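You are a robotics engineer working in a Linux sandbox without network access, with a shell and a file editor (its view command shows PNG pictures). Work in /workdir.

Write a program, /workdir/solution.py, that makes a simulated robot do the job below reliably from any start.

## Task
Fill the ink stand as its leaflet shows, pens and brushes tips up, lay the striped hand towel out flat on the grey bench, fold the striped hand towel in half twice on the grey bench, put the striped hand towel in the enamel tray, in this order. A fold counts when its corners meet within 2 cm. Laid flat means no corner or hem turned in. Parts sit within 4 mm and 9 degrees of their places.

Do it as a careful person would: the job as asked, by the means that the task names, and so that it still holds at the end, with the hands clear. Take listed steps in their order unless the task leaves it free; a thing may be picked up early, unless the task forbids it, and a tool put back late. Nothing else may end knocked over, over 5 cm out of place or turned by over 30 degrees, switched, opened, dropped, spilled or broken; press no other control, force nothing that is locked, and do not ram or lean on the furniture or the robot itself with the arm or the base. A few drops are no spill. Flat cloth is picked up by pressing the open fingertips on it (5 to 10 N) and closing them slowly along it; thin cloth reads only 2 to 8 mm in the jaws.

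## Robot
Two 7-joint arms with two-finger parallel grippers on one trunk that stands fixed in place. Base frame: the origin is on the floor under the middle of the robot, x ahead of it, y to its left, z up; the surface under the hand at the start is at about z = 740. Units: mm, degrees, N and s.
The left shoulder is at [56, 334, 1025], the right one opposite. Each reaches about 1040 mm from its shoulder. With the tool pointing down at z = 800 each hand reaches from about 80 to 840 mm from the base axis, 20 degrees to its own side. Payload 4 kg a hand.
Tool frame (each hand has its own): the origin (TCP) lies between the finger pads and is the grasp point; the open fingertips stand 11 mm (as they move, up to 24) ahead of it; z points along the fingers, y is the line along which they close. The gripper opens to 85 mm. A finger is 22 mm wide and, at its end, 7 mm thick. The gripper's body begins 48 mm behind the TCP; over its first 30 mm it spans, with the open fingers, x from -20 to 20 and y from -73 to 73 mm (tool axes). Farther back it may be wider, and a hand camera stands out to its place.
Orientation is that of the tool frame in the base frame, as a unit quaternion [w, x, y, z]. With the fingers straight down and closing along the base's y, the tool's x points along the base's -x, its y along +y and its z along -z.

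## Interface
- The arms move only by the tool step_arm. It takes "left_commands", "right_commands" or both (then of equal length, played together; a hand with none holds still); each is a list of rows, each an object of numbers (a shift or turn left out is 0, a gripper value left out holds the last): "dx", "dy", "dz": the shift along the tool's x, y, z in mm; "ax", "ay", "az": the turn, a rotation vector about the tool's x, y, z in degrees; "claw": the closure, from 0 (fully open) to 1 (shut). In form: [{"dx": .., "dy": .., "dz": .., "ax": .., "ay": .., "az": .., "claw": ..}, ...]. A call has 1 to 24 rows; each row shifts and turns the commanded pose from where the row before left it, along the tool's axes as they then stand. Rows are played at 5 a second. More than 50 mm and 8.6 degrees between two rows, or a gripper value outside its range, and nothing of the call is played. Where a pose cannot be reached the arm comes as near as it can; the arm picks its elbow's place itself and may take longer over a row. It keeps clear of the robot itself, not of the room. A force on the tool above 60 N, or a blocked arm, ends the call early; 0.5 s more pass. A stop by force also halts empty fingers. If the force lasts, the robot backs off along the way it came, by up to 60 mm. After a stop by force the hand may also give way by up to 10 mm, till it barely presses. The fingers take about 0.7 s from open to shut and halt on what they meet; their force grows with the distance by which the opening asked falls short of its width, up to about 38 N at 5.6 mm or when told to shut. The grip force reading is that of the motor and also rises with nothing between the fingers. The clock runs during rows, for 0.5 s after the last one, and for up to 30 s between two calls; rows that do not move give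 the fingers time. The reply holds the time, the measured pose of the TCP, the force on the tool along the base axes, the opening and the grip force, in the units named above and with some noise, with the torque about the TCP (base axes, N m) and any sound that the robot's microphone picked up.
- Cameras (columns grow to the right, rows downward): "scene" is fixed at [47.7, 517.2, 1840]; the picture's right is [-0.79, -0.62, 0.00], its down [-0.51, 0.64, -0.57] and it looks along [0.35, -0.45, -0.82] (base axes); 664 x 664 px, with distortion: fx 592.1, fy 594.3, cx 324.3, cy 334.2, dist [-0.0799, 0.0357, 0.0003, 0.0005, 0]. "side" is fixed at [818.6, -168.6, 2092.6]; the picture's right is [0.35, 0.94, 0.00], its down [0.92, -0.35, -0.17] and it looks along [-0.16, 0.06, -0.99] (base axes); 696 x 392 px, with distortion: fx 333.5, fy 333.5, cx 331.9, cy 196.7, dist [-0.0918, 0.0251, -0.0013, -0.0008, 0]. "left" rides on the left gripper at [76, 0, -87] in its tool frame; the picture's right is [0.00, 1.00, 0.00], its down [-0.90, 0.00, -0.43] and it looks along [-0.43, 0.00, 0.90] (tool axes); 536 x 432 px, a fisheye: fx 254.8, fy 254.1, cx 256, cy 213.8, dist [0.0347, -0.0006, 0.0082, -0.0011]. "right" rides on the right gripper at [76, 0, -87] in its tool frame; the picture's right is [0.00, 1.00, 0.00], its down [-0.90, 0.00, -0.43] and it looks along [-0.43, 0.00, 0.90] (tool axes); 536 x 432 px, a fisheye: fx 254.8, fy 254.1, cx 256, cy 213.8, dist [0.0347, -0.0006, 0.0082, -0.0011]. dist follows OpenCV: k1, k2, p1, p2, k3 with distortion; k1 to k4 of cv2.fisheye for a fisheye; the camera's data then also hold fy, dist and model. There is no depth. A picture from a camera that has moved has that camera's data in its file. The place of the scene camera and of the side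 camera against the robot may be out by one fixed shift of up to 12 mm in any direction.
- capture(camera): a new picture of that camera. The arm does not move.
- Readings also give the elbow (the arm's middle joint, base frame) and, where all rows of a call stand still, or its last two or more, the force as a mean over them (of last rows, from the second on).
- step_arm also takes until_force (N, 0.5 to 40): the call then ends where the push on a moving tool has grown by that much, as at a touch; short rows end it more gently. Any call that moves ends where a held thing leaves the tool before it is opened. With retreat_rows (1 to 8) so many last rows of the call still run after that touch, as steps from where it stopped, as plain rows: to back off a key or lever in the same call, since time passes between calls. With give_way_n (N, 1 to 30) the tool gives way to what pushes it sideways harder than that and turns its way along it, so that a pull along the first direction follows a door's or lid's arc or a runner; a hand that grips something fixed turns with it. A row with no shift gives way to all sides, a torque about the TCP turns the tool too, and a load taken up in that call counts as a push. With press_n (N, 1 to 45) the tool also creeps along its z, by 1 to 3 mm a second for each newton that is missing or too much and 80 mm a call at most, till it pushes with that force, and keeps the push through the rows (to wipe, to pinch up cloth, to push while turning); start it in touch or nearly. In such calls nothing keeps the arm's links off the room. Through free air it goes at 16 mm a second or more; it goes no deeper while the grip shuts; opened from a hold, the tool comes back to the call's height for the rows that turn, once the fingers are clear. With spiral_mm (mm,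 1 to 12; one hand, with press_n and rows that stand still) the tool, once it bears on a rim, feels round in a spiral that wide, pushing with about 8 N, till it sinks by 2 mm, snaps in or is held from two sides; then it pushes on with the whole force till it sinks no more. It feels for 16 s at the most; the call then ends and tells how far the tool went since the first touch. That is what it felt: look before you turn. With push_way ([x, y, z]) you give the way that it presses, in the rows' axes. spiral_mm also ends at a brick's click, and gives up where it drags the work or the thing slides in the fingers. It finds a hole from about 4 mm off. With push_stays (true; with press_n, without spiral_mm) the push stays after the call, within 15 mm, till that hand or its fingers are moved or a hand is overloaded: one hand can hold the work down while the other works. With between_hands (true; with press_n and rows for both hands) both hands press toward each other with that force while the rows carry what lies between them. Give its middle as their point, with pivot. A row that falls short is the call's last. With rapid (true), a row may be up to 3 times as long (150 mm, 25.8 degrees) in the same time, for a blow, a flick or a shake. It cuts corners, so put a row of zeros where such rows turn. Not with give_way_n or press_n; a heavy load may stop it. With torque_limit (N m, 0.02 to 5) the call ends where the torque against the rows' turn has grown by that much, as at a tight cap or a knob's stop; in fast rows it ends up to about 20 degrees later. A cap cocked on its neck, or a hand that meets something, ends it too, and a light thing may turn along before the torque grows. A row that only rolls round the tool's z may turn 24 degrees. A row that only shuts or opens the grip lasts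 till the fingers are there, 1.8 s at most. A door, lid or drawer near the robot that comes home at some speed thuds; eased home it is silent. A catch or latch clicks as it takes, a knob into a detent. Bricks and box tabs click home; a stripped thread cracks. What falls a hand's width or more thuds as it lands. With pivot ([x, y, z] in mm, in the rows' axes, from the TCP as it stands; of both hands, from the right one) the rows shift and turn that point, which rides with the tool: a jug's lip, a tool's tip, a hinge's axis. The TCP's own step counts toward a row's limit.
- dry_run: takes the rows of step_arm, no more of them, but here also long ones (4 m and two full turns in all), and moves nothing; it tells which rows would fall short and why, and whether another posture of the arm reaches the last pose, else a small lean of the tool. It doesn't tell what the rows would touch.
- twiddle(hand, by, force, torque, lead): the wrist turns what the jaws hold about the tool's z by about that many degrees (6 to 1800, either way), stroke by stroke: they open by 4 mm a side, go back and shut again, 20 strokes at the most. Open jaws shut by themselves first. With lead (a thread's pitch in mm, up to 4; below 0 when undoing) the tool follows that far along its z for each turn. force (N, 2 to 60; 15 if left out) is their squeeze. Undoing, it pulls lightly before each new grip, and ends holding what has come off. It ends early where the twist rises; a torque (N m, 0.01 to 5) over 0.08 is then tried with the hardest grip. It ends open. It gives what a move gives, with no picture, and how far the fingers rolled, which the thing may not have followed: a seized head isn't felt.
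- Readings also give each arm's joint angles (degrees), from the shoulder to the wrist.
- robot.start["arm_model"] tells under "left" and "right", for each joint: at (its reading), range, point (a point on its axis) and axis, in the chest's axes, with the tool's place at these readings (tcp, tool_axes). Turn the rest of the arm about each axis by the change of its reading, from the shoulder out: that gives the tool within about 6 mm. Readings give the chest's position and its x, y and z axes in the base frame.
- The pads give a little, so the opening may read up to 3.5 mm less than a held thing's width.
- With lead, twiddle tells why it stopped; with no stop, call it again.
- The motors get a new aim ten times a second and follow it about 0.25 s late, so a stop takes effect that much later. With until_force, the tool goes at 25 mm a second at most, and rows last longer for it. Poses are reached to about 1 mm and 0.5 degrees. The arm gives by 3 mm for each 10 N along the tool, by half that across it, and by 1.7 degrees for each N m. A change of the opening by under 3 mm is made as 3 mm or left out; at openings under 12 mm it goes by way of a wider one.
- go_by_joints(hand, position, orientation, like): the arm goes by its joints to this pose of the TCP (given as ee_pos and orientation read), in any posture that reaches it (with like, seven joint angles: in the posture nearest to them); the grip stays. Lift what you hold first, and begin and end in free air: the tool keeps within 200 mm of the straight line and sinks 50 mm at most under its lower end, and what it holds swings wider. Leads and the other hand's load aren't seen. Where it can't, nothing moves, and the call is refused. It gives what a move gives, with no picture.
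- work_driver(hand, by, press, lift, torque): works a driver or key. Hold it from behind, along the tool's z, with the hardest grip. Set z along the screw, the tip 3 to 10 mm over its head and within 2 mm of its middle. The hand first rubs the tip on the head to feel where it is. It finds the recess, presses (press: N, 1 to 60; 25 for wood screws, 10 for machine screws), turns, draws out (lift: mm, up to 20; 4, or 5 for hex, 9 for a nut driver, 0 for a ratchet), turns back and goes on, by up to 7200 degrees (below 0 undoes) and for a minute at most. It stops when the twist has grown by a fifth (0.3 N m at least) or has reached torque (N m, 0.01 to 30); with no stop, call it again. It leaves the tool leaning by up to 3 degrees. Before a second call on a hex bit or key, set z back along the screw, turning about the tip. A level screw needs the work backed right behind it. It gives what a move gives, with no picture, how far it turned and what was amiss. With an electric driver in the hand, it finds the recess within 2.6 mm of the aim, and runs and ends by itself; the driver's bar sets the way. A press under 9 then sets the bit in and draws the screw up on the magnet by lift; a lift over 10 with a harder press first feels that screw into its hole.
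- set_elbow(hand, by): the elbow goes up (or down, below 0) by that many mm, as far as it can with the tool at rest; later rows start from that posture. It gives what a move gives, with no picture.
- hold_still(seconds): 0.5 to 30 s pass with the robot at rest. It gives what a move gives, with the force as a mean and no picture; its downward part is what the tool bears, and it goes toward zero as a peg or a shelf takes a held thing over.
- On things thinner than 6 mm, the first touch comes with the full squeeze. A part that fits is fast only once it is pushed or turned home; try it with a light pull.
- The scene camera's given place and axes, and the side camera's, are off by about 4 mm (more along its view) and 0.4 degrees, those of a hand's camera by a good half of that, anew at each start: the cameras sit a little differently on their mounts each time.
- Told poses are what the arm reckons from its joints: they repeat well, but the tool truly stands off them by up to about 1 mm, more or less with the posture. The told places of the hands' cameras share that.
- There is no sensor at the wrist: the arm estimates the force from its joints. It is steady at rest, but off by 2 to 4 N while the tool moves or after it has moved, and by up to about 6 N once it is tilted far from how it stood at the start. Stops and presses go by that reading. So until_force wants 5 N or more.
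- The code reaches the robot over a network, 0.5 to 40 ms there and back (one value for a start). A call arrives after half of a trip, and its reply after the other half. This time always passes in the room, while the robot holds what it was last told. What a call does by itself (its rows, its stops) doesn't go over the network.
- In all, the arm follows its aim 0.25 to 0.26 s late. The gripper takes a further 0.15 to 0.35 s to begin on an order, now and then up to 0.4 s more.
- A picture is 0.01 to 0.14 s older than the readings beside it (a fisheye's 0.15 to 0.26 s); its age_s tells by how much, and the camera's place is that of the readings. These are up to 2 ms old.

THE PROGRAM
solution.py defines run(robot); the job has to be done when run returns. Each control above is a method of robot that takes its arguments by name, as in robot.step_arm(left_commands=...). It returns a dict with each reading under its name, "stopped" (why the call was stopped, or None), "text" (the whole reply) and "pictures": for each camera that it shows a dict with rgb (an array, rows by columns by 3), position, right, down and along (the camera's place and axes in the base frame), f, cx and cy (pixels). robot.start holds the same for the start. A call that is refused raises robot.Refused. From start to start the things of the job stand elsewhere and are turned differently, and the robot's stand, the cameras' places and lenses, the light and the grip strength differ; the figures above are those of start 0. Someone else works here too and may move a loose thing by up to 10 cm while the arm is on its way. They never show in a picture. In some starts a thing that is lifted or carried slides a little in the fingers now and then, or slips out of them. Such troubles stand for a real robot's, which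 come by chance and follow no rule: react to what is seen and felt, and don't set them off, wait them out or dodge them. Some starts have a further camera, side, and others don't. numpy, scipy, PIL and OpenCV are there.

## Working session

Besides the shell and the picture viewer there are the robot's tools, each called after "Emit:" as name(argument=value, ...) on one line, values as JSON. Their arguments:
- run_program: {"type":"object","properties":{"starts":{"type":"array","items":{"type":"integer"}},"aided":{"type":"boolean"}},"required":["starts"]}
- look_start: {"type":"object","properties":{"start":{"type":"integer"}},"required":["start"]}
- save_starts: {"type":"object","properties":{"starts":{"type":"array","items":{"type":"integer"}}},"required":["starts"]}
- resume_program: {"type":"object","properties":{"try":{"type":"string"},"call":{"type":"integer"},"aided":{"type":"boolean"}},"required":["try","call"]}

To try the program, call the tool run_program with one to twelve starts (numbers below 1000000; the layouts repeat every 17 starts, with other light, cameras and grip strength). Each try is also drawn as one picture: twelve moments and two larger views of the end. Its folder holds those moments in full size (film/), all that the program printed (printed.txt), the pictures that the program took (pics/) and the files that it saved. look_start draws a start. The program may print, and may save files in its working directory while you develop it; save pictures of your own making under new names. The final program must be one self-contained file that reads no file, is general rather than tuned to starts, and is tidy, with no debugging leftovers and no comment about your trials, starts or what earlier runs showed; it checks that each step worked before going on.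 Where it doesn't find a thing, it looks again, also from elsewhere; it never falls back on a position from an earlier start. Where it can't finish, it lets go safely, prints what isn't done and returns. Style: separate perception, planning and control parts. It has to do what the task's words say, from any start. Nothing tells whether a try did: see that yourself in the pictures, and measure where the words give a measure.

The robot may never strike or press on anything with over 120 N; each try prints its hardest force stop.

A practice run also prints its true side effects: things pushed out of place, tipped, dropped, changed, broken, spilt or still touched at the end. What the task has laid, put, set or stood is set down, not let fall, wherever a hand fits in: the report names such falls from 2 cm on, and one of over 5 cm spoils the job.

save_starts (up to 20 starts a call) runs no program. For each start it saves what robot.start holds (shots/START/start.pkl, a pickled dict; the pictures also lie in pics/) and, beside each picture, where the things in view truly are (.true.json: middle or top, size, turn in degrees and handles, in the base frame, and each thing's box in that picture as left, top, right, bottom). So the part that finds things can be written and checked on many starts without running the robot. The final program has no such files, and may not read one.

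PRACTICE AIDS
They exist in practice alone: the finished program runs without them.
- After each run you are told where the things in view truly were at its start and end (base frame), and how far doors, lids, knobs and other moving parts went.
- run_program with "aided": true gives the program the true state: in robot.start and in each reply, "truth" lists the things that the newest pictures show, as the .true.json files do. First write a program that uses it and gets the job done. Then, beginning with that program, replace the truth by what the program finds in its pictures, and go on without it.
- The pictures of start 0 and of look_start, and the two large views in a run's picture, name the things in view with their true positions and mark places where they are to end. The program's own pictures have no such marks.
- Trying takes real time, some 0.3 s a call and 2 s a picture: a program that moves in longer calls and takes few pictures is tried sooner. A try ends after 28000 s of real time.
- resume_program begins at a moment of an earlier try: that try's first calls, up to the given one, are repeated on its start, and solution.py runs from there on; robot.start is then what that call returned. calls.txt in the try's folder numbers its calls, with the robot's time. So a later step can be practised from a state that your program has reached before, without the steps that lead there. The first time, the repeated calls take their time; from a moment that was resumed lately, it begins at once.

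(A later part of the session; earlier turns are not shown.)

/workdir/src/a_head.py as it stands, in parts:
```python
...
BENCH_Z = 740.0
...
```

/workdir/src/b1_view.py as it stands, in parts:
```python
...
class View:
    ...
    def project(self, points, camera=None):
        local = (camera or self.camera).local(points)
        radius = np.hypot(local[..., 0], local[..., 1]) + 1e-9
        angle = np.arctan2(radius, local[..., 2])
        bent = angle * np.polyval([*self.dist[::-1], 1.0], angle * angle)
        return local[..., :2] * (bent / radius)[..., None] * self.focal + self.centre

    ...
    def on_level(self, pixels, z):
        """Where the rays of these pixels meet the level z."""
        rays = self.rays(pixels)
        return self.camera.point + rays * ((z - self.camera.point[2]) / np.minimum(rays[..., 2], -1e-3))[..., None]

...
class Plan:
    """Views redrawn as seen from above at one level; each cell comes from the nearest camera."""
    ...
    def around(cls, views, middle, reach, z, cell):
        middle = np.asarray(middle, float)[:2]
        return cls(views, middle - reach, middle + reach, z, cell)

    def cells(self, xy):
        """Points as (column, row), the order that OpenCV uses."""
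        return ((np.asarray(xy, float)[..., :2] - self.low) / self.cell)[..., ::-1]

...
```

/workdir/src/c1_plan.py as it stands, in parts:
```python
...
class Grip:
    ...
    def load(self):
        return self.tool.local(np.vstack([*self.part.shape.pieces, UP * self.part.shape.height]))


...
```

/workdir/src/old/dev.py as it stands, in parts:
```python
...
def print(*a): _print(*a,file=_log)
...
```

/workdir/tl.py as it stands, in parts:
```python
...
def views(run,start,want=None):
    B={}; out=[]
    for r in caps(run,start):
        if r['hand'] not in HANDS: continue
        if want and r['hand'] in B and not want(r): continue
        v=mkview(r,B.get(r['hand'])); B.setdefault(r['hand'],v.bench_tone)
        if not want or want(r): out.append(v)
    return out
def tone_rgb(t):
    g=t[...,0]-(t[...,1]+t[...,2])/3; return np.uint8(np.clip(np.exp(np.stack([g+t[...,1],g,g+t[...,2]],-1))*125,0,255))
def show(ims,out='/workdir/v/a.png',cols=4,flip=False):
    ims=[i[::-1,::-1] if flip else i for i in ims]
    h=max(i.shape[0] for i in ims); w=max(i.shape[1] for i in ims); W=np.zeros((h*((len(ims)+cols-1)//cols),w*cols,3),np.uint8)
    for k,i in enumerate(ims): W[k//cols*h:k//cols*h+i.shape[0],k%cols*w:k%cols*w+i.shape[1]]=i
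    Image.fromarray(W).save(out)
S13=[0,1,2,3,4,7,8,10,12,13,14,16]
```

```bash
cd /workdir && cat src/old/dev.py src/old/x4.py src/old/x5.py src/old/x6.py; ls runs
```

```text
import numpy as np, cv2, pickle, time, os, json, sys
from scipy.spatial.transform import Rotation as Rot
def qR(q): return Rot.from_quat([q[1],q[2],q[3],q[0]]).as_matrix()
DOWN=np.diag([-1.,1,-1])
def rz(a): return Rot.from_euler('z',a,degrees=True).as_matrix()
def ry(a): return Rot.from_euler('y',a,degrees=True).as_matrix()
def rx(a): return Rot.from_euler('x',a,degrees=True).as_matrix()
np.set_printoptions(precision=1,suppress=True,linewidth=200)
_log=open('log.txt','w',buffering=1)
_print=print
def print(*a): _print(*a,file=_log)
RUN,START=[int(a) for a in __import__('re').findall(r'\d+',os.path.basename(os.getcwd()))[:2]]
def tool(cam,lean=(0,0)):
    l=np.array(lean,float); return Rot.from_rotvec([-l[1],l[0],0],degrees=True).as_matrix()@rz(cam-180)@DOWN
def unit(v): v=np.array(v,float); return v/np.linalg.norm(v)
def ang(v): return np.degrees(np.arctan2(v[1],v[0]))
def split(h,R):
    u=-R[:,2]; t=np.degrees(np.arccos(np.clip(u[2],-1,1))); l=u[:2]/(np.linalg.norm(u[:2])+1e-12)*t
    x=Rot.from_rotvec([l[1],-l[0],0],degrees=True).apply(R[:,0]); m=45 if h=='right' else -45
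    return np.array([(ang(x)-m+180)%360-180+m,*l])
class Bot:
    def __init__(s,robot):
        s.r=robot; s.last=robot.start
        s.aim={h:s.pose(h) for h in('left','right')}
        s.t0=time.time()
    def pose(s,h): return np.array(s.last[h+'_ee_pos']),qR(s.last[h+'_orientation'])
    def line(s,h,p=None,R=None,claw=None,step=40,ang=8,n=None,start=None):
        p0,R0=start or s.aim[h]; p=p0 if p is None else np.array(p,float); R=R0 if R is None else R
        a0,a1=split(h,R0),split(h,R); d=a1-a0
        n=n or int(max(1,np.ceil(np.linalg.norm(p-p0)/step),np.ceil(1.1*np.linalg.norm(d)/ang)))
        return [(p0+(p-p0)*i/n,tool(a0[0]+d[0]*i/n,a0[1:]+d[1:]*i/n),claw) for i in range(1,n+1)]
    def play(s,paths,**k):
        n=max(map(len,paths.values()))
        paths={h:w+[w[-1]]*(n-len(w)) for h,w in paths.items()}
        for i in range(0,n,24):
            a={}
            for h,w in paths.items():
                p0,R0=s.aim[h]; rows=[]
                for p,R,c in w[i:i+24]:
                    d=R0.T@(p-p0); rv=Rot.from_matrix(R0.T@R).as_rotvec(degrees=True)
                    r=dict(zip(('dx','dy','dz','ax','ay','az'),map(float,[*d,*rv])))
                    if c is not None: r['claw']=float(c)
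                    rows.append(r); p0,R0=p,R
                a[h+'_commands']=rows; s.aim[h]=(p0,R0)
            t=time.time()
            s.last=s.r.step_arm(**a,**k)
            if k.get('press_n') and not hasattr(s,'said'): s.said=1; print([l for l in s.last['text'].split('\n') if ': [' not in l])
            for h in paths:
                p,R=s.pose(h)
                print('t%.1f'%s.last['t'],h,'aim',s.aim[h][0],'err',p-s.aim[h][0],'%.1f'%np.degrees(Rot.from_matrix(R.T@s.aim[h][1]).magnitude()),'w',s.last[h+'_gripper_width'],s.last[h+'_grasp_force'],'F',s.last[h+'_wrist_force'],s.last['stopped'],np.round(s.last[h+'_joint angles']).astype(int),[l[:90] for l in s.last['text'].split('\n') if ': [' not in l and len(l)>32 and not l.startswith('stopped')],'wall %.1f'%(time.time()-t))
                if s.last['stopped']: s.aim[h]=(p,R)
                elif k.get('press_n'): s.aim[h]=(p,s.aim[h][1])
            if s.last['stopped']: break
    def move(s,h,p=None,R=None,claw=None,step=40,ang=8,n=None,**k):
        s.play({h:s.line(h,p,R,claw,step,ang,n)},**k)
    def by(s,h,d,**k): s.move(h,s.aim[h][0]+np.array(d,float),**k)
    def both(s,pl,Rl,pr,Rr,step=40,n=None,claw=None,**k):
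        n=n or max(len(s.line('left',pl,Rl,step=step)),len(s.line('right',pr,Rr,step=step)))
        s.play({'left':s.line('left',pl,Rl,claw,n=n),'right':s.line('right',pr,Rr,claw,n=n)},**k)
    def cap(s,c):
        o=s.r.capture(camera=c); s.last={**s.last,'truth':o.get('truth')}; return o['pictures'][c]
    def truth(s,name):
        for t in s.last.get('truth') or []:
            if t['name']==name: return t
    def towel(s):
        t=s.truth('striped hand towel')
        if t:
            c=np.array(t['own_corners']); print('  towel',c.tolist(),'open',t['lies_open'],'top',t['top_z'],'sides',np.linalg.norm(c-np.roll(c,-1,0),axis=1), {k:v for k,v in t.items() if k not in('name','own_corners','lies_open','top_z','corners','centre')}); return c
    def sync(s):
        for h in s.aim: s.aim[h]=(s.pose(h)[0],s.aim[h][1])
    def hem(s,G,claw0=0.6,rows=6,press=7):
        # G: hand -> (point of inner pad face xy, inward unit xy, R)
        half=42.5*(1-claw0)
        for z in (830,772):
            P={h:s.line(h,[*(g-d*half),z],R,claw0) for h,(g,d,R) in G.items()}; n=max(map(len,P.values()))
            s.play({h:s.line(h,[*(g-d*half),z],R,claw0,n=n) for h,(g,d,R) in G.items()})
            if z>800: s.sync()
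        s.play({h:[(*s.aim[h],None)]*3 for h in G},press_n=press)
        s.play({h:[(s.aim[h][0]+np.r_[d,0]*half*i/rows,s.aim[h][1],claw0+(1-claw0)*i/rows) for i in range(1,rows+1)] for h,(g,d,R) in G.items()},press_n=press)
        s.play({h:s.line(h,s.aim[h][0]+[0,0,12]) for h in G}); s.sync()
    def ridge(s,G,claw0=0.6,rows=6,press=7,z1=772):
        for z in (830,z1):
            P={h:s.line(h,[*g,z],R,claw0) for h,(g,R) in G.items()}; n=max(map(len,P.values()))
            s.play({h:s.line(h,[*g,z],R,claw0,n=n) for h,(g,R) in G.items()})
            if z>800: s.sync()
        s.play({h:[(*s.aim[h],None)]*3 for h in G},press_n=press)
        s.play({h:[(s.aim[h][0],s.aim[h][1],claw0+(1-claw0)*i/rows) for i in range(1,rows+1)] for h in G},press_n=press); s.towel()
        if max(s.last[h+'_gripper_width'] for h in G)>4.5: s.play({h:[(*s.aim[h],1)]*4 for h in G},press_n=3); s.towel()
        s.play({h:s.line(h,s.aim[h][0]+[0,0,12]) for h in G}); s.sync()
    def tips(s,G,step=20,claw=None):
        # G: hand -> list of (fingertip point, R)
        P={h:[] for h in G}; cur={h:s.aim[h] for h in G}
        for k in range(len(next(iter(G.values())))):
            T={h:(np.array(w[k][0])-w[k][1][:,2]*24,w[k][1]) for h,w in G.items()}
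            n=max(len(s.line(h,*T[h],step=step,start=cur[h])) for h in G)
            for h in G: P[h]+=s.line(h,*T[h],claw,n=n,start=cur[h]); cur[h]=T[h]
        s.play(P)
    def pinch(s,hs,claw0,rows=8,press=7):
        s.play({h:[(*s.aim[h],None)]*3 for h in hs},press_n=press)
        s.play({h:[(*s.aim[h],c) for c in np.linspace(claw0,1,rows)] for h in hs},press_n=press)
def camdir(h,close,pref):
    m=45 if h=='right' else -45
    c=[(close+90+180*k-m+180)%360-180+m for k in (0,1)]
    c=[a for a in c if abs(a-m)<135]
    return min(c,key=lambda a:abs((a-pref+180)%360-180))
def arc(b,h,p1,R1,H,n):
    w=b.line(h,p1,R1,n=n); p0=b.aim[h][0]; out=[]
    for i,(p,R,c) in enumerate(w):
        t=(i+1)/n*np.pi; s=(1-np.cos(t))/2
        out.append((p0+(np.array(p1)-p0)*s+[0,0,H*np.sin(t)],R,c))
    return out
def run(robot):
    b=Bot(robot)
    c=b.towel(); D=24; S=16
    ex=unit((c[0]+c[1]-c[2]-c[3])[:2]); ey=np.array([-ex[1],ex[0]]); a=ang(ex)
    Rr,Rl=tool(a+90),tool(a-90)
    b.hem({'right':(c[3][:2]+ex*D+ey*S,ex,ry(18)@Rr),'left':(c[2][:2]+ex*D-ey*S,ex,Rl)}); b.towel(); b.cap('left'); b.cap('right')
    P={'right':arc(b,'right',[*(c[0][:2]-ex*D+ey*S),774],Rr,60,14),'left':arc(b,'left',[*(c[1][:2]-ex*D-ey*S),774],Rl,60,14)}
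    b.play(P); b.towel(); b.cap('left'); b.cap('right')
    b.both(None,None,None,None,n=2,claw=0.7); b.towel()
    b.both(b.aim['left'][0]+[15,0,60],None,b.aim['right'][0]+[15,0,60],None,step=15); b.towel()
    b.both([450,300,1050],tool(-90),[400,-110,900],tool(170,(20,0)),claw=0); b.cap('right'); c=b.towel()
    m=(c[0]+c[3])[:2]/2-ex*58
    Rr=tool(a+180)
    b.hem({'right':(m+ey*30,ey,Rr)}); b.towel(); b.cap('right')
    m=(c[1]+c[2])[:2]/2-ex*58
    b.play({'right':arc(b,'right',[*(m-ey*30),778],Rr,100,18)}); b.towel(); b.cap('right')
    b.move('right',n=2,claw=0.7); b.towel()
    b.by('right',[0,15,60],step=15); b.towel()
    b.move('right',[400,0,880],tool(170,(20,0)),claw=0); b.cap('right'); c=b.towel()
    m=c.mean(0)[:2]-ex*58
    b.hem({'right':(m-ey*35,-ey,Rr)},claw0=0.45); b.towel(); b.cap('right')
    b.by('right',[0,-90,180],step=20); b.towel()
    t=b.truth('enamel tray') or robot.start['truth'][-2]; print(t); tc=np.array(t['centre'][:2]); ta=t['yaw']+90; tx=np.array([np.cos(np.radians(ta)),np.sin(np.radians(ta))])
    Rr=tool(ta+90)
    b.move('right',[*(tc-tx*85),960],Rr,step=25); b.towel(); b.cap('scene')
    b.move('right',[*(tc-tx*85),925],Rr,step=25); b.towel()
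    b.move('right',[*(tc+tx*55),785],Rr,step=20); b.towel()
    b.move('right',n=2,claw=0.7); b.towel()
    b.by('right',[*(tx*15),60],step=15); b.towel()
    b.move('right',[tc[0]+30,tc[1],900],tool(150,(20,0)),claw=0); b.cap('right'); c=b.towel()
def run(robot):
    b=Bot(robot); V=RUN%2
    def seq(*K): return {h:[k[h] for k in K] for h in K[0]}
    c=b.towel()
    m=c.mean(0)[:2]+[(58,45)[V],0]
    Rr=tool(0)
    b.ridge({'right':(m,Rr)},claw0=(0.3,0.05)[V],rows=(8,10)[V],press=(7,9)[V],z1=(768,764)[V]); b.towel(); b.cap('right')
    def one(y,z,l): return {'right':([m[0],y,z],tool(0,(0,-l)))}
    b.tips(seq(one(m[1],940,0),one(20,925,0))); b.towel(); b.cap('scene')
    b.tips(seq(one(0,890,10),one(-130,772,45),one(-160,756,50))); b.towel(); b.cap('right')
    b.move('right',n=2,claw=0.7); b.towel()
    b.tips(seq(one(-200,764,50),one(-210,830,30))); b.towel()
    b.move('right',[330,-70,880],tool(0,(-10,0)),claw=0); b.cap('right'); c=b.towel()
def run(robot):
    b=Bot(robot); T={t['name']:t for t in robot.start['truth']}
    def tr(n):
        t=b.truth(n)
        if t: T[n]=t; print('   ',n,t['centre'],t['yaw'],t['tilt'],t['foot_top_z'])
        return T[n]
    def stand():
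        t=tr('ink stand'); a=t['yaw']+90; return np.array(t['centre'][:2]),a
    def at(x,y):
        c,a=stand(); return c+rz(a)[:2,:2]@[x,y],a
    b.move('left',[350,520,1060],tool(-30))
    h='right'
    c,a=stand()
    b.move(h,[c[0]-20,c[1]-40,850],tool(90)); b.cap(h)
    for name,y,off in (('blue ink bottle',-26.5,(0,0)),('black ink bottle',82.5,(2,-1.5)),('rinsing pot',-80.3,(0,0))):
        t=T[name]; p=np.array(t['centre'][:2]); z=t['foot_top_z'][0]; cam=(t['yaw']-45)%90+45
        b.move(h,[*p,880],tool(cam),claw=0.3); b.cap(h)
        b.move(h,[*p,z+45],step=20)
        b.move(h,n=4,claw=1); tr(name)
        b.move(h,[*p,860],step=25); b.cap(h)
        g,a=at(-18,y); g=g+off
        b.move(h,[*g,850],tool(90+a)); b.move(h,[*g,766+45+3],step=15); b.cap(h); tr(name)
        b.move(h,n=3,press_n=10,spiral_mm=5); print(b.last['text']); tr(name); stand(); b.cap(h)
        b.move(h,n=2,claw=0.45); tr(name)
        b.move(h,[*b.aim[h][0][:2],880],step=20); b.sync(); b.cap(h); tr(name); stand()
    for name,y,off,d in (('green dip pen',82.5,(0,0),55),('orange dip pen',28,(1.5,-1.5),55),('purple ink brush',-26.5,(0,0),45)):
        t=T[name]; p=np.array(t['centre'])+[0,75-d,0]; R=tool(90,(0,-50))
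        b.move(h,[p[0],p[1]-100,900],R,claw=0.65); b.move(h,p-R[:,2]*50+[0,0,10],R); b.cap(h)
        b.move(h,p+[0,0,4],R,step=15); b.move(h,n=4,claw=1); tr(name); b.cap(h)
        b.move(h,p+[0,0,120],step=25); tr(name); b.cap(h)
        g,a=at(30,y); g=g+off
        R2=rz(a+180)@rx(-90)@R
        print(split(h,R2))
        q=np.r_[g,766+d+3]+rz(a+180)@rx(-90)@[0,0,4]
        b.move(h,[500,0,950],tool(0,(0,-40)))
        b.move(h,q+[0,0,60],R2); tr(name);b.cap(h); b.move(h,q,R2,step=15); tr(name); b.cap(h)
        b.move(h,n=3,press_n=8,spiral_mm=5,push_way=[float(v) for v in R2.T@[0,0,-1]]); print(b.last['text']); tr(name); stand(); b.cap(h)
        b.move(h,n=2,claw=0.65); tr(name)
        b.move(h,b.aim[h][0]+rz(a)@[0,-45,20],step=15); b.sync(); b.cap(h); tr(name); stand()
        b.by(h,[-60,0,150]); b.move(h,[450,0,1000],tool(0,(0,-40)))
    b.cap('scene')
002_start0
003_start0
003_start4
003_start5
004_start11
004_start12
004_start15
005_start11
006_start11
007_start11
008_start11
009_start11
010_start11
011_start11
012_start0
013_start0
013_start1
013_start10
013_start12
013_start13
013_start14
013_start16
013_start2
013_start3
013_start4
013_start7
013_start8
014_start0
014_start11
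014_start14
015_start0
015_start11
015_start14
016_start7
016_start9
017_start7
018_start0
018_start1
018_start11
019_start0
```

```bash
cd /workdir && cat > t1.py <<'E'
from tl import *
ims=[]
for s in S13:
    V=views(13,s,lambda r:'towel' in r['tag'])
    T=V[0].rec['T']['striped hand towel']
    c=np.array(T['own_corners'])
    P=Plan.around(V[:1],np.array(T['centre'])[:2] if 'centre' in T else c.mean(0),200,BENCH_Z+5,1.0)
    im=np.ascontiguousarray(tone_rgb(P.tones))
    for i,p in enumerate(c):
        q=P.cells(V[0].on_level(V[0].project(p),BENCH_Z+5)); cv2.circle(im,(int(q[0]),int(q[1])),4,[(255,0,0),(0,160,0),(255,0,255),(0,0,0)][i],1)
    ims.append(im); print(s,len(V),V[0].camera.point,c[:,2],T.get('lies_open'),T.get('top_z'))
print(T)
show(ims,cols=4,flip=True)
E
python3 t1.py
```

```text
0 1 [ 462.6 -130.5 1039.2] [741. 741. 813. 741.] 0.27 813.0
1 1 [ 446.1 -132.5 1039.2] [743. 741. 786. 773.] 0.28 804.0
2 1 [ 450.9 -107.3 1039.3] [741. 741. 790. 741.] 0.24 805.0
3 1 [ 434.5 -119.8 1039.2] [743. 741. 805. 741.] 0.3 805.0
4 1 [ 403.7 -104.2 1039.5] [741. 741. 790. 741.] 0.28 808.0
7 1 [ 393.6 -173.5 1040.1] [741. 742. 796. 741.] 0.24 810.0
8 1 [ 505.6  -51.7 1039.5] [742. 741. 795. 741.] 0.29 797.0
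10 1 [ 373.7  -89.5 1038.9] [741. 742. 741. 741.] 0.34 806.0
12 1 [ 459.6 -105.4 1039.2] [741. 741. 762. 742.] 0.33 797.0
13 1 [ 462.9 -129.8 1039.6] [741. 741. 831. 767.] 0.27 831.0
14 1 [ 356.8  -58.  1039.1] [741. 741. 792. 741.] 0.27 801.0
16 1 [ 455.6 -114.2 1039.5] [742. 741. 794. 766.] 0.21 810.0
{'name': 'striped hand towel', 'centre': [456.0, -114.0, 762.0], 'corners': [[385.0, -169.0, 748.0], [546.0, -171.0, 766.0], [548.0, -99.0, 759.0], [389.0, -49.0, 741.0]], 'top_z': 810.0, 'own_corners': [[435.0, -197.0, 742.0], [389.0, -49.0, 741.0], [417.0, -168.0, 794.0], [546.0, -171.0, 766.0]], 'lies_open': 0.21}
```

View /workdir/v/a.png

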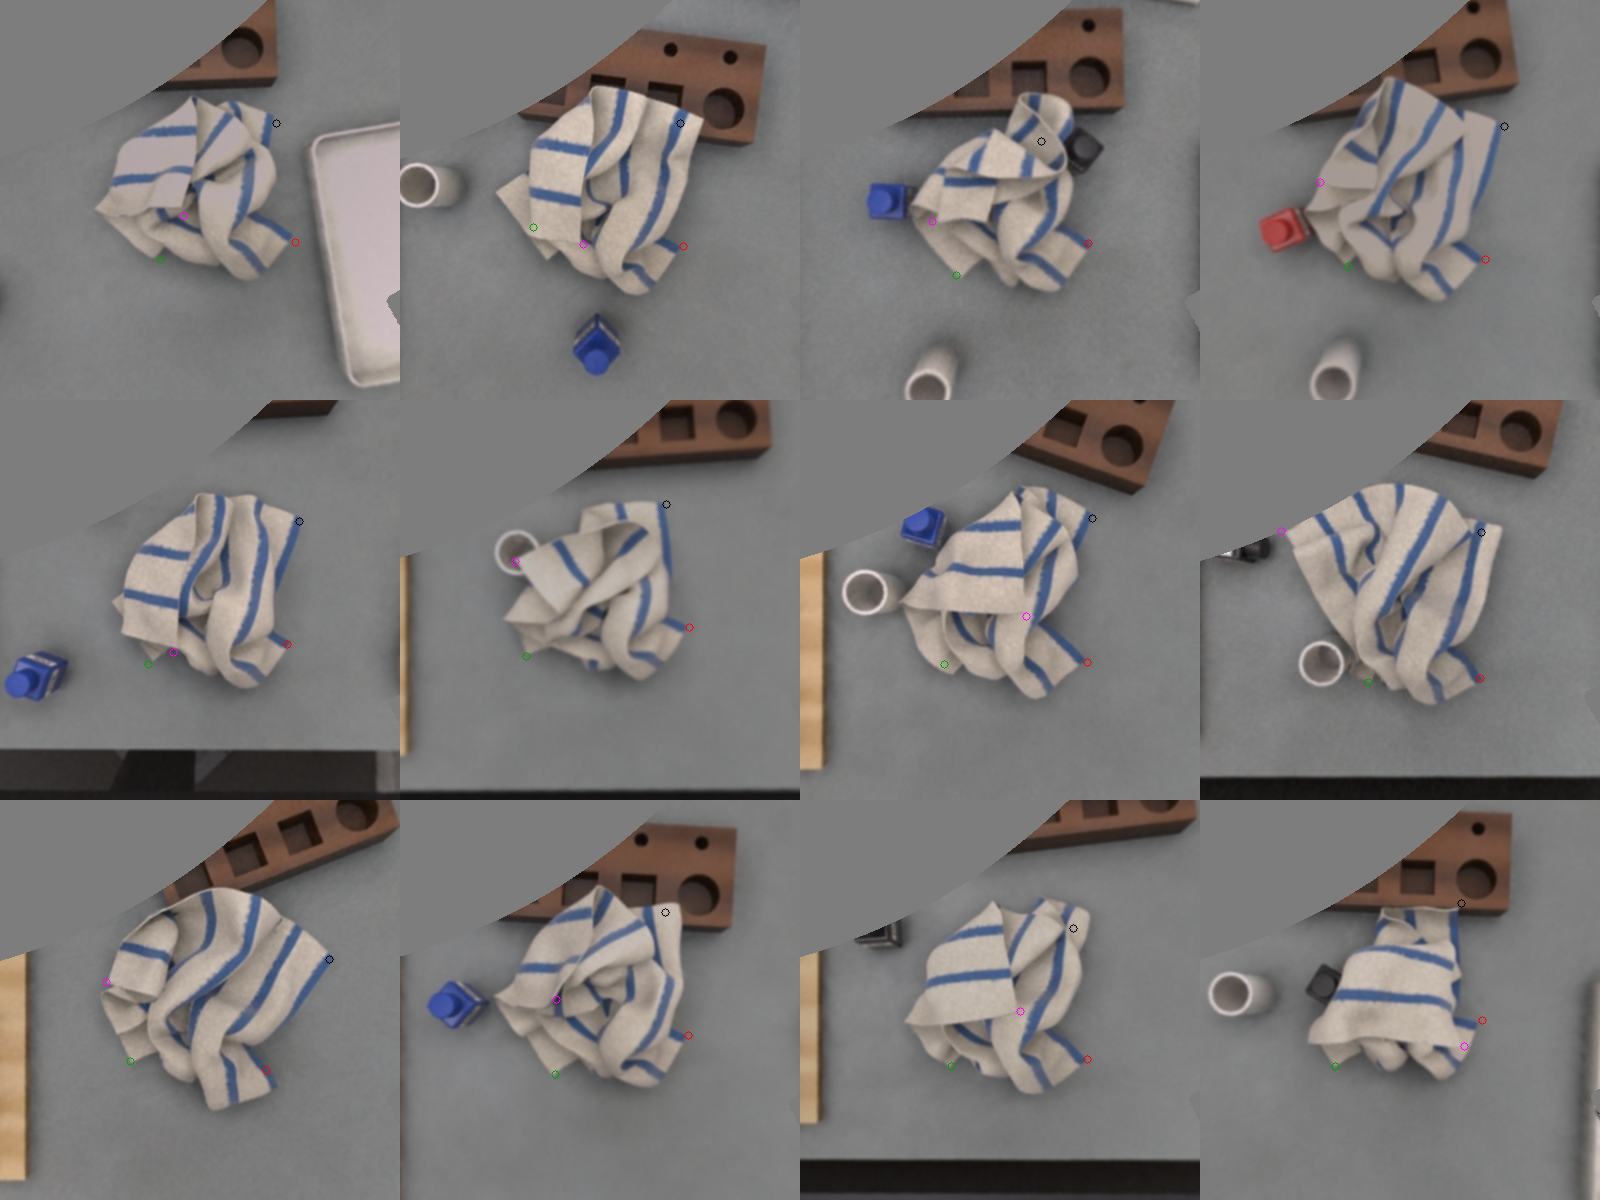

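```bash
cd /workdir && ls runs/004_start11/pics runs/005_start11/pics runs/006_start11/pics runs/007_start11/pics | grep -v json | tr '\n' ' '; cat mont.py; cat src/old/x3.py; ls runs/007_start11 runs/007_start11/film; python3 - <<'E'
import pickle,numpy as np
np.set_printoptions(precision=0,suppress=True,linewidth=200)
import json,glob
for s in range(17):
    T={}
    for f in glob.glob('/workdir/shots/%d/pics/*.true.json'%s):
        d=json.load(open(f)); d=d if isinstance(d,list) else d.get('things',d)
        for t in d: T[t['name']]=t
    b=T['grey bench']['top']
    o=lambda n:(np.array(T[n].get('centre',T[n].get('top'))[:2])-b[:2],round(T[n].get('yaw',0)))
    print(s,b[:2],'stand',*o('ink stand'),'tray',*o('enamel tray'),'board',*[o(n) for n in T if 'board' in n][0],'towel',o('striped hand towel')[0],[o(n)[0] for n in T if 'bottle' in n or 'pot' in n].__repr__().replace('array','').replace('.',''))
E
```

```text
runs/004_start11/pics: 000_left.png 000_right.png 000_scene.png 000_side.png 008_right.png 012_left.png 017_left.png 029_scene.png 032_scene.png 037_scene.png 042_right.png  runs/005_start11/pics: 044_right.png 046_left.png 047_right.png 052_left.png 053_right.png 056_scene.png 063_right.png  runs/006_start11/pics: 045_right.png 051_left.png 052_right.png 056_scene.png 064_right.png  runs/007_start11/pics: 045_right.png 053_left.png 054_right.png 057_scene.png 066_right.png import sys
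from PIL import Image
# mont.py out cols scale files...
out,cols,sc=sys.argv[1],int(sys.argv[2]),float(sys.argv[3])
ims=[Image.open(f).convert('RGB') for f in sys.argv[4:]]
ims=[im.resize((int(im.width*sc),int(im.height*sc)),Image.LANCZOS) for im in ims]
w=max(i.width for i in ims);h=max(i.height for i in ims)
W=Image.new('RGB',(w*cols,h*((len(ims)+cols-1)//cols)))
for i,im in enumerate(ims): W.paste(im,(w*(i%cols),h*(i//cols)))
W.save(out)
def run(robot):
    b=Bot(robot); V=RUN%2
    c=b.towel()
    bench=b.truth('grey bench')['top']; fx=bench[0]-380; cy=bench[1]+20
    if V==0:
        gr=c[3][:2]+[14,14]; gl=c[2][:2]+[14,-22]
        Rr,Rl=tool(45),tool(-45)
    else:
        gr=c[3][:2]+[8,18]; gl=c[2][:2]+[8,-18]
        Rr,Rl=tool(90),tool(-90)
        Rr,Rl=tool(-80),tool(80)
    b.both([*gl,830],Rl,[*gr,830],Rr,claw=0.55); b.sync()
    b.both([*gl,767],Rl,[*gr,767],Rr)
    b.pinch(['left','right'],0.55); b.towel(); b.cap('left'); b.cap('right')
    w=(gl[1]-gr[1])/2
    b.both([fx+200,cy+w,1060],Rl,[fx+200,cy-w,1060],Rr,step=30); b.sync(); b.towel()
    b.both([fx+285,cy+w,1010],Rl,[fx+285,cy-w,1010],Rr,step=20); b.towel(); b.cap('scene')
    L=ry(15)
    b.both([fx+60,cy+w,790],L@Rl,[fx+60,cy-w,790],L@Rr,step=20); b.towel()
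    b.both([fx+30,cy+w,772],None,[fx+30,cy-w,772],None,step=20); b.towel()
    b.both(None,None,None,None,n=2,claw=0.5)
    b.both([fx+50,cy+w,850],None,[fx+50,cy-w,850],None,step=20); b.towel()
    b.both([450,300,1050],tool(-90),[fx+220,cy,960],tool(170,(20,0)),claw=0); b.cap('right'); b.towel()
runs/007_start11:
calls.txt
film
film.png
log.txt
pics
printed.txt
solution.py

runs/007_start11/film:
00_55s.png
01_60s.png
02_60s.png
03_68s.png
04_68s.png
05_73s.png
06_73s.png
07_79s.png
08_79s.png
09_86s.png
10_86s.png
11_89s.png
0 [636.0, -66.0] stand [-25. -25.] -88 tray [-225. -281.] -81 board [-190.  330.] -90 towel [-174.  -63.] [([-63, 187]), ([-126,  276]), ([-123,  104]), ([-282,  159])]
1 [586.0, -166.0] stand [-27.  -7.] -97 tray [-226. -320.] -107 board [-184.  337.] -91 towel [-140.   33.] [([-127,  386]), ([-45, 165]), ([-276,   33]), ([-128,  186])]
2 [586.0, -116.0] stand [-4. 11.] -89 tray [-190. -285.] -91 board [-190.  330.] -90 towel [-136.   11.] [([-91, -58]), ([ 15, 238]), ([-135,  115]), ([-296,   76])]
3 [586.0, -116.0] stand [-17.   1.] -81 tray [-230. -306.] -91 board [-190.  330.] -90 towel [-153.   -4.] [([ 15, 207]), ([-182,   99]), ([ -1, 432]), ([-310,   50])]
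4 [636.0, -116.0] stand [-7.  0.] -87 tray [-226. -302.] -106 board [-190.  330.] -90 towel [-233.   13.] [([-110,  452]), ([-117,  112]), ([-308,  171]), ([-121,  534])]
5 [586.0, -116.0] stand [  9. -17.] -91 tray [-222. -311.] -93 board [-190.  330.] -90 towel [-165.  -51.] [([-31, 502]), ([-182,  130]), ([-90, 115]), ([ 19, 175])]
6 [586.0, -116.0] stand [  2. -10.] -93 tray [-201. -286.] -105 board [-190.  330.] -90 towel [-148.  -48.] [([-142,  373]), ([-258,  158]), ([-139,  487]), ([-107,   45])]
7 [586.0, -216.0] stand [-12.  -6.] -86 tray [-210. -314.] -92 board [-190.  330.] -90 towel [-193.   42.] [([101, 251]), ([-140,  462]), ([-29, 188]), ([-154,  112])]
8 [686.0, -116.0] stand [ 3. 19.] -109 tray [-221. -305.] -87 board [-190.  330.] -90 towel [-180.   63.] [([-60, 283]), ([ 61, 284]), ([-116,  131]), ([-177,  174])]
9 [586.0, -216.0] stand [-26. -11.] -87 tray [-202. -280.] -101 board [-190.  330.] -90 towel [-193.   33.] [([-78, 401]), ([-35, 171]), ([-116,  149]), ([-244,  183])]
10 [586.0, -116.0] stand [-18.  -8.] -103 tray [-185. -311.] -98 board [-190.  330.] -90 towel [-211.   28.] [([-157,  187]), ([-21, 190]), ([ 59, 192]), ([-264,   96])]
11 [586.0, -116.0] stand [-13. -24.] -103 tray [-229. -296.] -80 board [-190.  330.] -90 towel [-233.   32.] [([122, 238]), ([-51, 256]), ([  1, 184]), ([-261,  468])]
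12 [636.0, -166.0] stand [-13.   1.] -69 tray [-217. -295.] -103 board [-190.  330.] -90 towel [-174.   62.] [([-45, 306]), ([-96, 402]), ([-44, 159]), ([ 18, 195])]Traceback (most recent call last):
  File "<stdin>", line 11, in <module>
  File "<stdin>", line 10, in <lambda>
KeyError: 'enamel tray'
```

```bash
cd /workdir && python3 mont.py v/a.png 4 0.75 runs/004_start11/pics/0{29,32,37}_scene.png runs/004_start11/pics/042_right.png runs/007_start11/pics/045_right.png runs/007_start11/pics/053_left.png runs/007_start11/pics/057_scene.png runs/007_start11/pics/066_right.png runs/005_start11/pics/044_right.png runs/005_start11/pics/063_right.png runs/006_start11/pics/056_scene.png runs/006_start11/pics/064_right.png; cat runs/007_start11/log.txt | cut -c1-230 | head -50
```

```text
  towel [[472.0, -252.0, 741.0], [419.0, 93.0, 748.0], [314.0, 118.0, 741.0], [303.0, -236.0, 747.0]] open 0.72 top 765.0 sides [349.1 108.2 354.2 169.9] {}
t60.0 left aim [361.9 163.2 897.8] err [-0.7  0.1 -0.7] 0.7 w 38.8 0.0 F [2.7, 2.4, -0.1] None [  7  20 -27 117  12  47 -49] [] wall 4.3
t60.0 right aim [ 346.9 -178.4  869.8] err [ 0.3 -0.   0.2] 0.3 w 38.8 0.0 F [-0.2, 0.9, -1.4] None [ 17  22 -10 118   1  46 -29] [] wall 4.3
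t62.8 left aim [322. 100. 830.] err [-0.9  0.8 -1.7] 0.5 w 38.8 0.2 F [2.6, 1.3, -0.3] None [  37   26   -5  122    3   33 -124] [] wall 2.9
t62.8 right aim [ 311. -218.  830.] err [ 0.6 -0.8  0. ] 0.3 w 38.8 0.1 F [1.8, -0.2, -0.1] None [ 33  19  12 135  -9  26 -93] [] wall 2.9
t63.7 left aim [322. 100. 767.] err [-0.7  0.1  0.4] 0.6 w 38.8 0.2 F [2.4, 1.1, 0.4] None [  38   35   -4  124    5   21 -126] [] wall 1.2
t63.7 right aim [ 311. -218.  767.] err [-0.7  0.3  0.3] 0.4 w 38.8 0.0 F [-0.2, 0.2, -0.5] None [ 28  31   5 138 -15  11 -88] [] wall 1.2
['t: 64.9', 'left_gripper_width: 39.1', 'left_grasp_force: 0.7', 'right_gripper_width: 39.5', 'right_grasp_force: 0.7']
t64.9 left aim [322. 100. 767.] err [ 0.4 -0.4 -2.6] 0.3 w 39.1 0.7 F [1.5, 3.0, 7.1] None [  38   35   -3  125    5   20 -126] [] wall 2.2
t64.9 right aim [ 311. -218.  767.] err [ 1.   0.7 -3.3] 0.5 w 39.5 0.7 F [1.1, 0.0, 8.0] None [ 27  32   5 139 -15  10 -88] [] wall 2.2
t68.2 left aim [322.4  99.6 764.4] err [ 0.1 -1.2  1.5] 0.1 w 2.1 22.7 F [2.4, 0.6, 6.5] None [  39   35   -3  125    5   20 -126] [] wall 9.2
t68.2 right aim [ 312.  -217.3  763.7] err [0.4 0.7 2.5] 0.4 w 8.4 19.1 F [2.6, 0.8, 8.0] None [ 28  31   6 139 -15  10 -88] [] wall 9.2
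  towel [[454.0, -255.0, 744.0], [412.0, 95.0, 745.0], [325.0, 112.0, 746.0], [315.0, -226.0, 758.0]] open 0.68 top 766.0 sides [352.5  88.7 338.4 142.7] {}
t71.0 left aim [ 406.   63. 1060.] err [ 0.5  0.  -4.1] 0.4 w 2.1 23.3 F [3.2, 1.0, 2.4] None [  35   18   -3   83    1   79 -118] [] wall 9.9
t71.0 right aim [ 406. -255. 1060.] err [-1.  -0.7 -2.5] 0.2 w 2.9 6.4 F [0.8, 1.4, -1.9] None [ 29   6  19  98  -2  76 -89] [] wall 9.9
  towel [[441.0, -278.0, 805.0], [434.0, 69.0, 811.0], [409.0, 77.0, 1036.0], [406.0, -263.0, 1048.0]] open 0.13 top 1048.0 sides [347.1 226.5 340.2 246. ] {}
t72.5 left aim [ 491.   63. 1010.] err [-0.3  0.3 -0.7] 0.3 w 2.1 22.9 F [3.1, 0.9, -1.8] None [  30   29   -4   75    2   77 -113] [] wall 4.1
t72.5 right aim [ 491. -255. 1010.] err [ 0.8  0.8 -0.5] 0.4 w 2.9 6.8 F [-1.5, 0.7, -0.3] None [ 24  20  20  90  -7  72 -83] [] wall 4.1
  towel [[517.0, -275.0, 756.0], [500.0, 73.0, 764.0], [493.0, 77.0, 990.0], [492.0, -262.0, 1000.0]] open 0.12 top 1000.0 sides [348.5 226.1 339.1 245.6] {}
t76.3 left aim [266.  63. 790.] err [-2.2  0.7  0.2] 0.2 w 2.1 22.3 F [4.2, -0.2, -1.2] None [  36   36  -10  117   -7   39 -118] [] wall 10.5
t76.3 right aim [ 266. -255.  790.] err [-0.1 -0.3 -0.1] 0.4 w 2.9 7.1 F [0.3, 1.0, 1.2] None [ 24  30  12 134 -17  33 -76] [] wall 10.5
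  towel [[479.0, -287.0, 741.0], [484.0, 69.0, 741.0], [261.0, 77.0, 771.0], [264.0, -263.0, 781.0]] open 0.9 top 781.0 sides [356.  225.2 340.2 220. ] {}
t77.3 left aim [236.  63. 772.] err [-2.   1.   0.3] 0.2 w 2.1 22.4 F [4.2, 0.4, -0.1] None [  38   37  -11  121   -9   32 -120] [] wall 2.8
t77.3 right aim [ 236. -255.  772.] err [ 0.3 -0.5 -0.2] 0.3 w 2.9 7.2 F [2.0, 1.7, 1.7] None [ 23  32   9 140 -20  24 -74] [] wall 2.8
  towel [[447.0, -295.0, 741.0], [464.0, 62.0, 741.0], [231.0, 77.0, 753.0], [234.0, -264.0, 763.0]] open 0.92 top 763.0 sides [357.4 233.8 341.2 216.4] {}
t78.8 left aim [236.  63. 772.] err [-1.9  0.9  0.4] 0.2 w 42.0 0.2 F [3.4, 0.8, -0.2] None [  38   37  -11  121   -9   33 -120] [] wall 3.4
t78.8 right aim [ 236. -255.  772.] err [ 0.4 -0.3  0. ] 0.3 w 42.8 0.0 F [2.0, 0.5, 0.1] None [ 23  32   9 140 -20  24 -74] [] wall 3.4
t80.5 left aim [256.  63. 850.] err [-1.6  1.2  0.4] 0.2 w 42.0 0.0 F [3.3, 0.4, -1.0] None [  36   28  -10  115   -8   48 -119] [] wall 3.5
t80.5 right aim [ 256. -255.  850.] err [-0.3 -0.6  0.1] 0.3 w 42.8 0.1 F [0.1, 0.5, -1.0] None [ 28  19  16 133 -12  45 -82] [] wall 3.5
  towel [[447.0, -295.0, 741.0], [463.0, 61.0, 741.0], [217.0, 69.0, 752.0], [203.0, -265.0, 758.0]] open 0.97 top 758.0 sides [356.4 246.4 334.3 246.4] {}
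t85.8 left aim [389.  225.5 987.1] err [-1.2  0.5 -0.3] 0.4 w 85.1 0.0 F [2.4, 1.2, -1.2] None [ -8  15 -30 104   6  68  13] [] wall 4.2
t85.8 right aim [ 372.6 -146.   925.4] err [ 0.4  0.2 -0.2] 0.3 w 85.1 0.1 F [-0.8, -0.4, -1.6] None [  6  30 -27  97   4  72  58] [] wall 4.2
t88.6 left aim [ 450.  300. 1050.] err [-1.   0.7  0.2] 0.3 w 85.1 0.1 F [2.5, 0.7, -2.9] None [-24  15 -36  91   9  77  76] [] wall 2.9
t88.6 right aim [426. -96. 960.] err [-0.7  0.4 -0.1] 0.3 w 85.1 0.0 F [0.4, 1.0, -0.6] None [  2  42 -47  78  16  86 123] [] wall 2.9
  towel [[447.0, -295.0, 741.0], [463.0, 61.0, 741.0], [217.0, 69.0, 752.0], [203.0, -265.0, 758.0]] open 0.97 top 758.0 sides [356.4 246.4 334.3 246.4] {}
```

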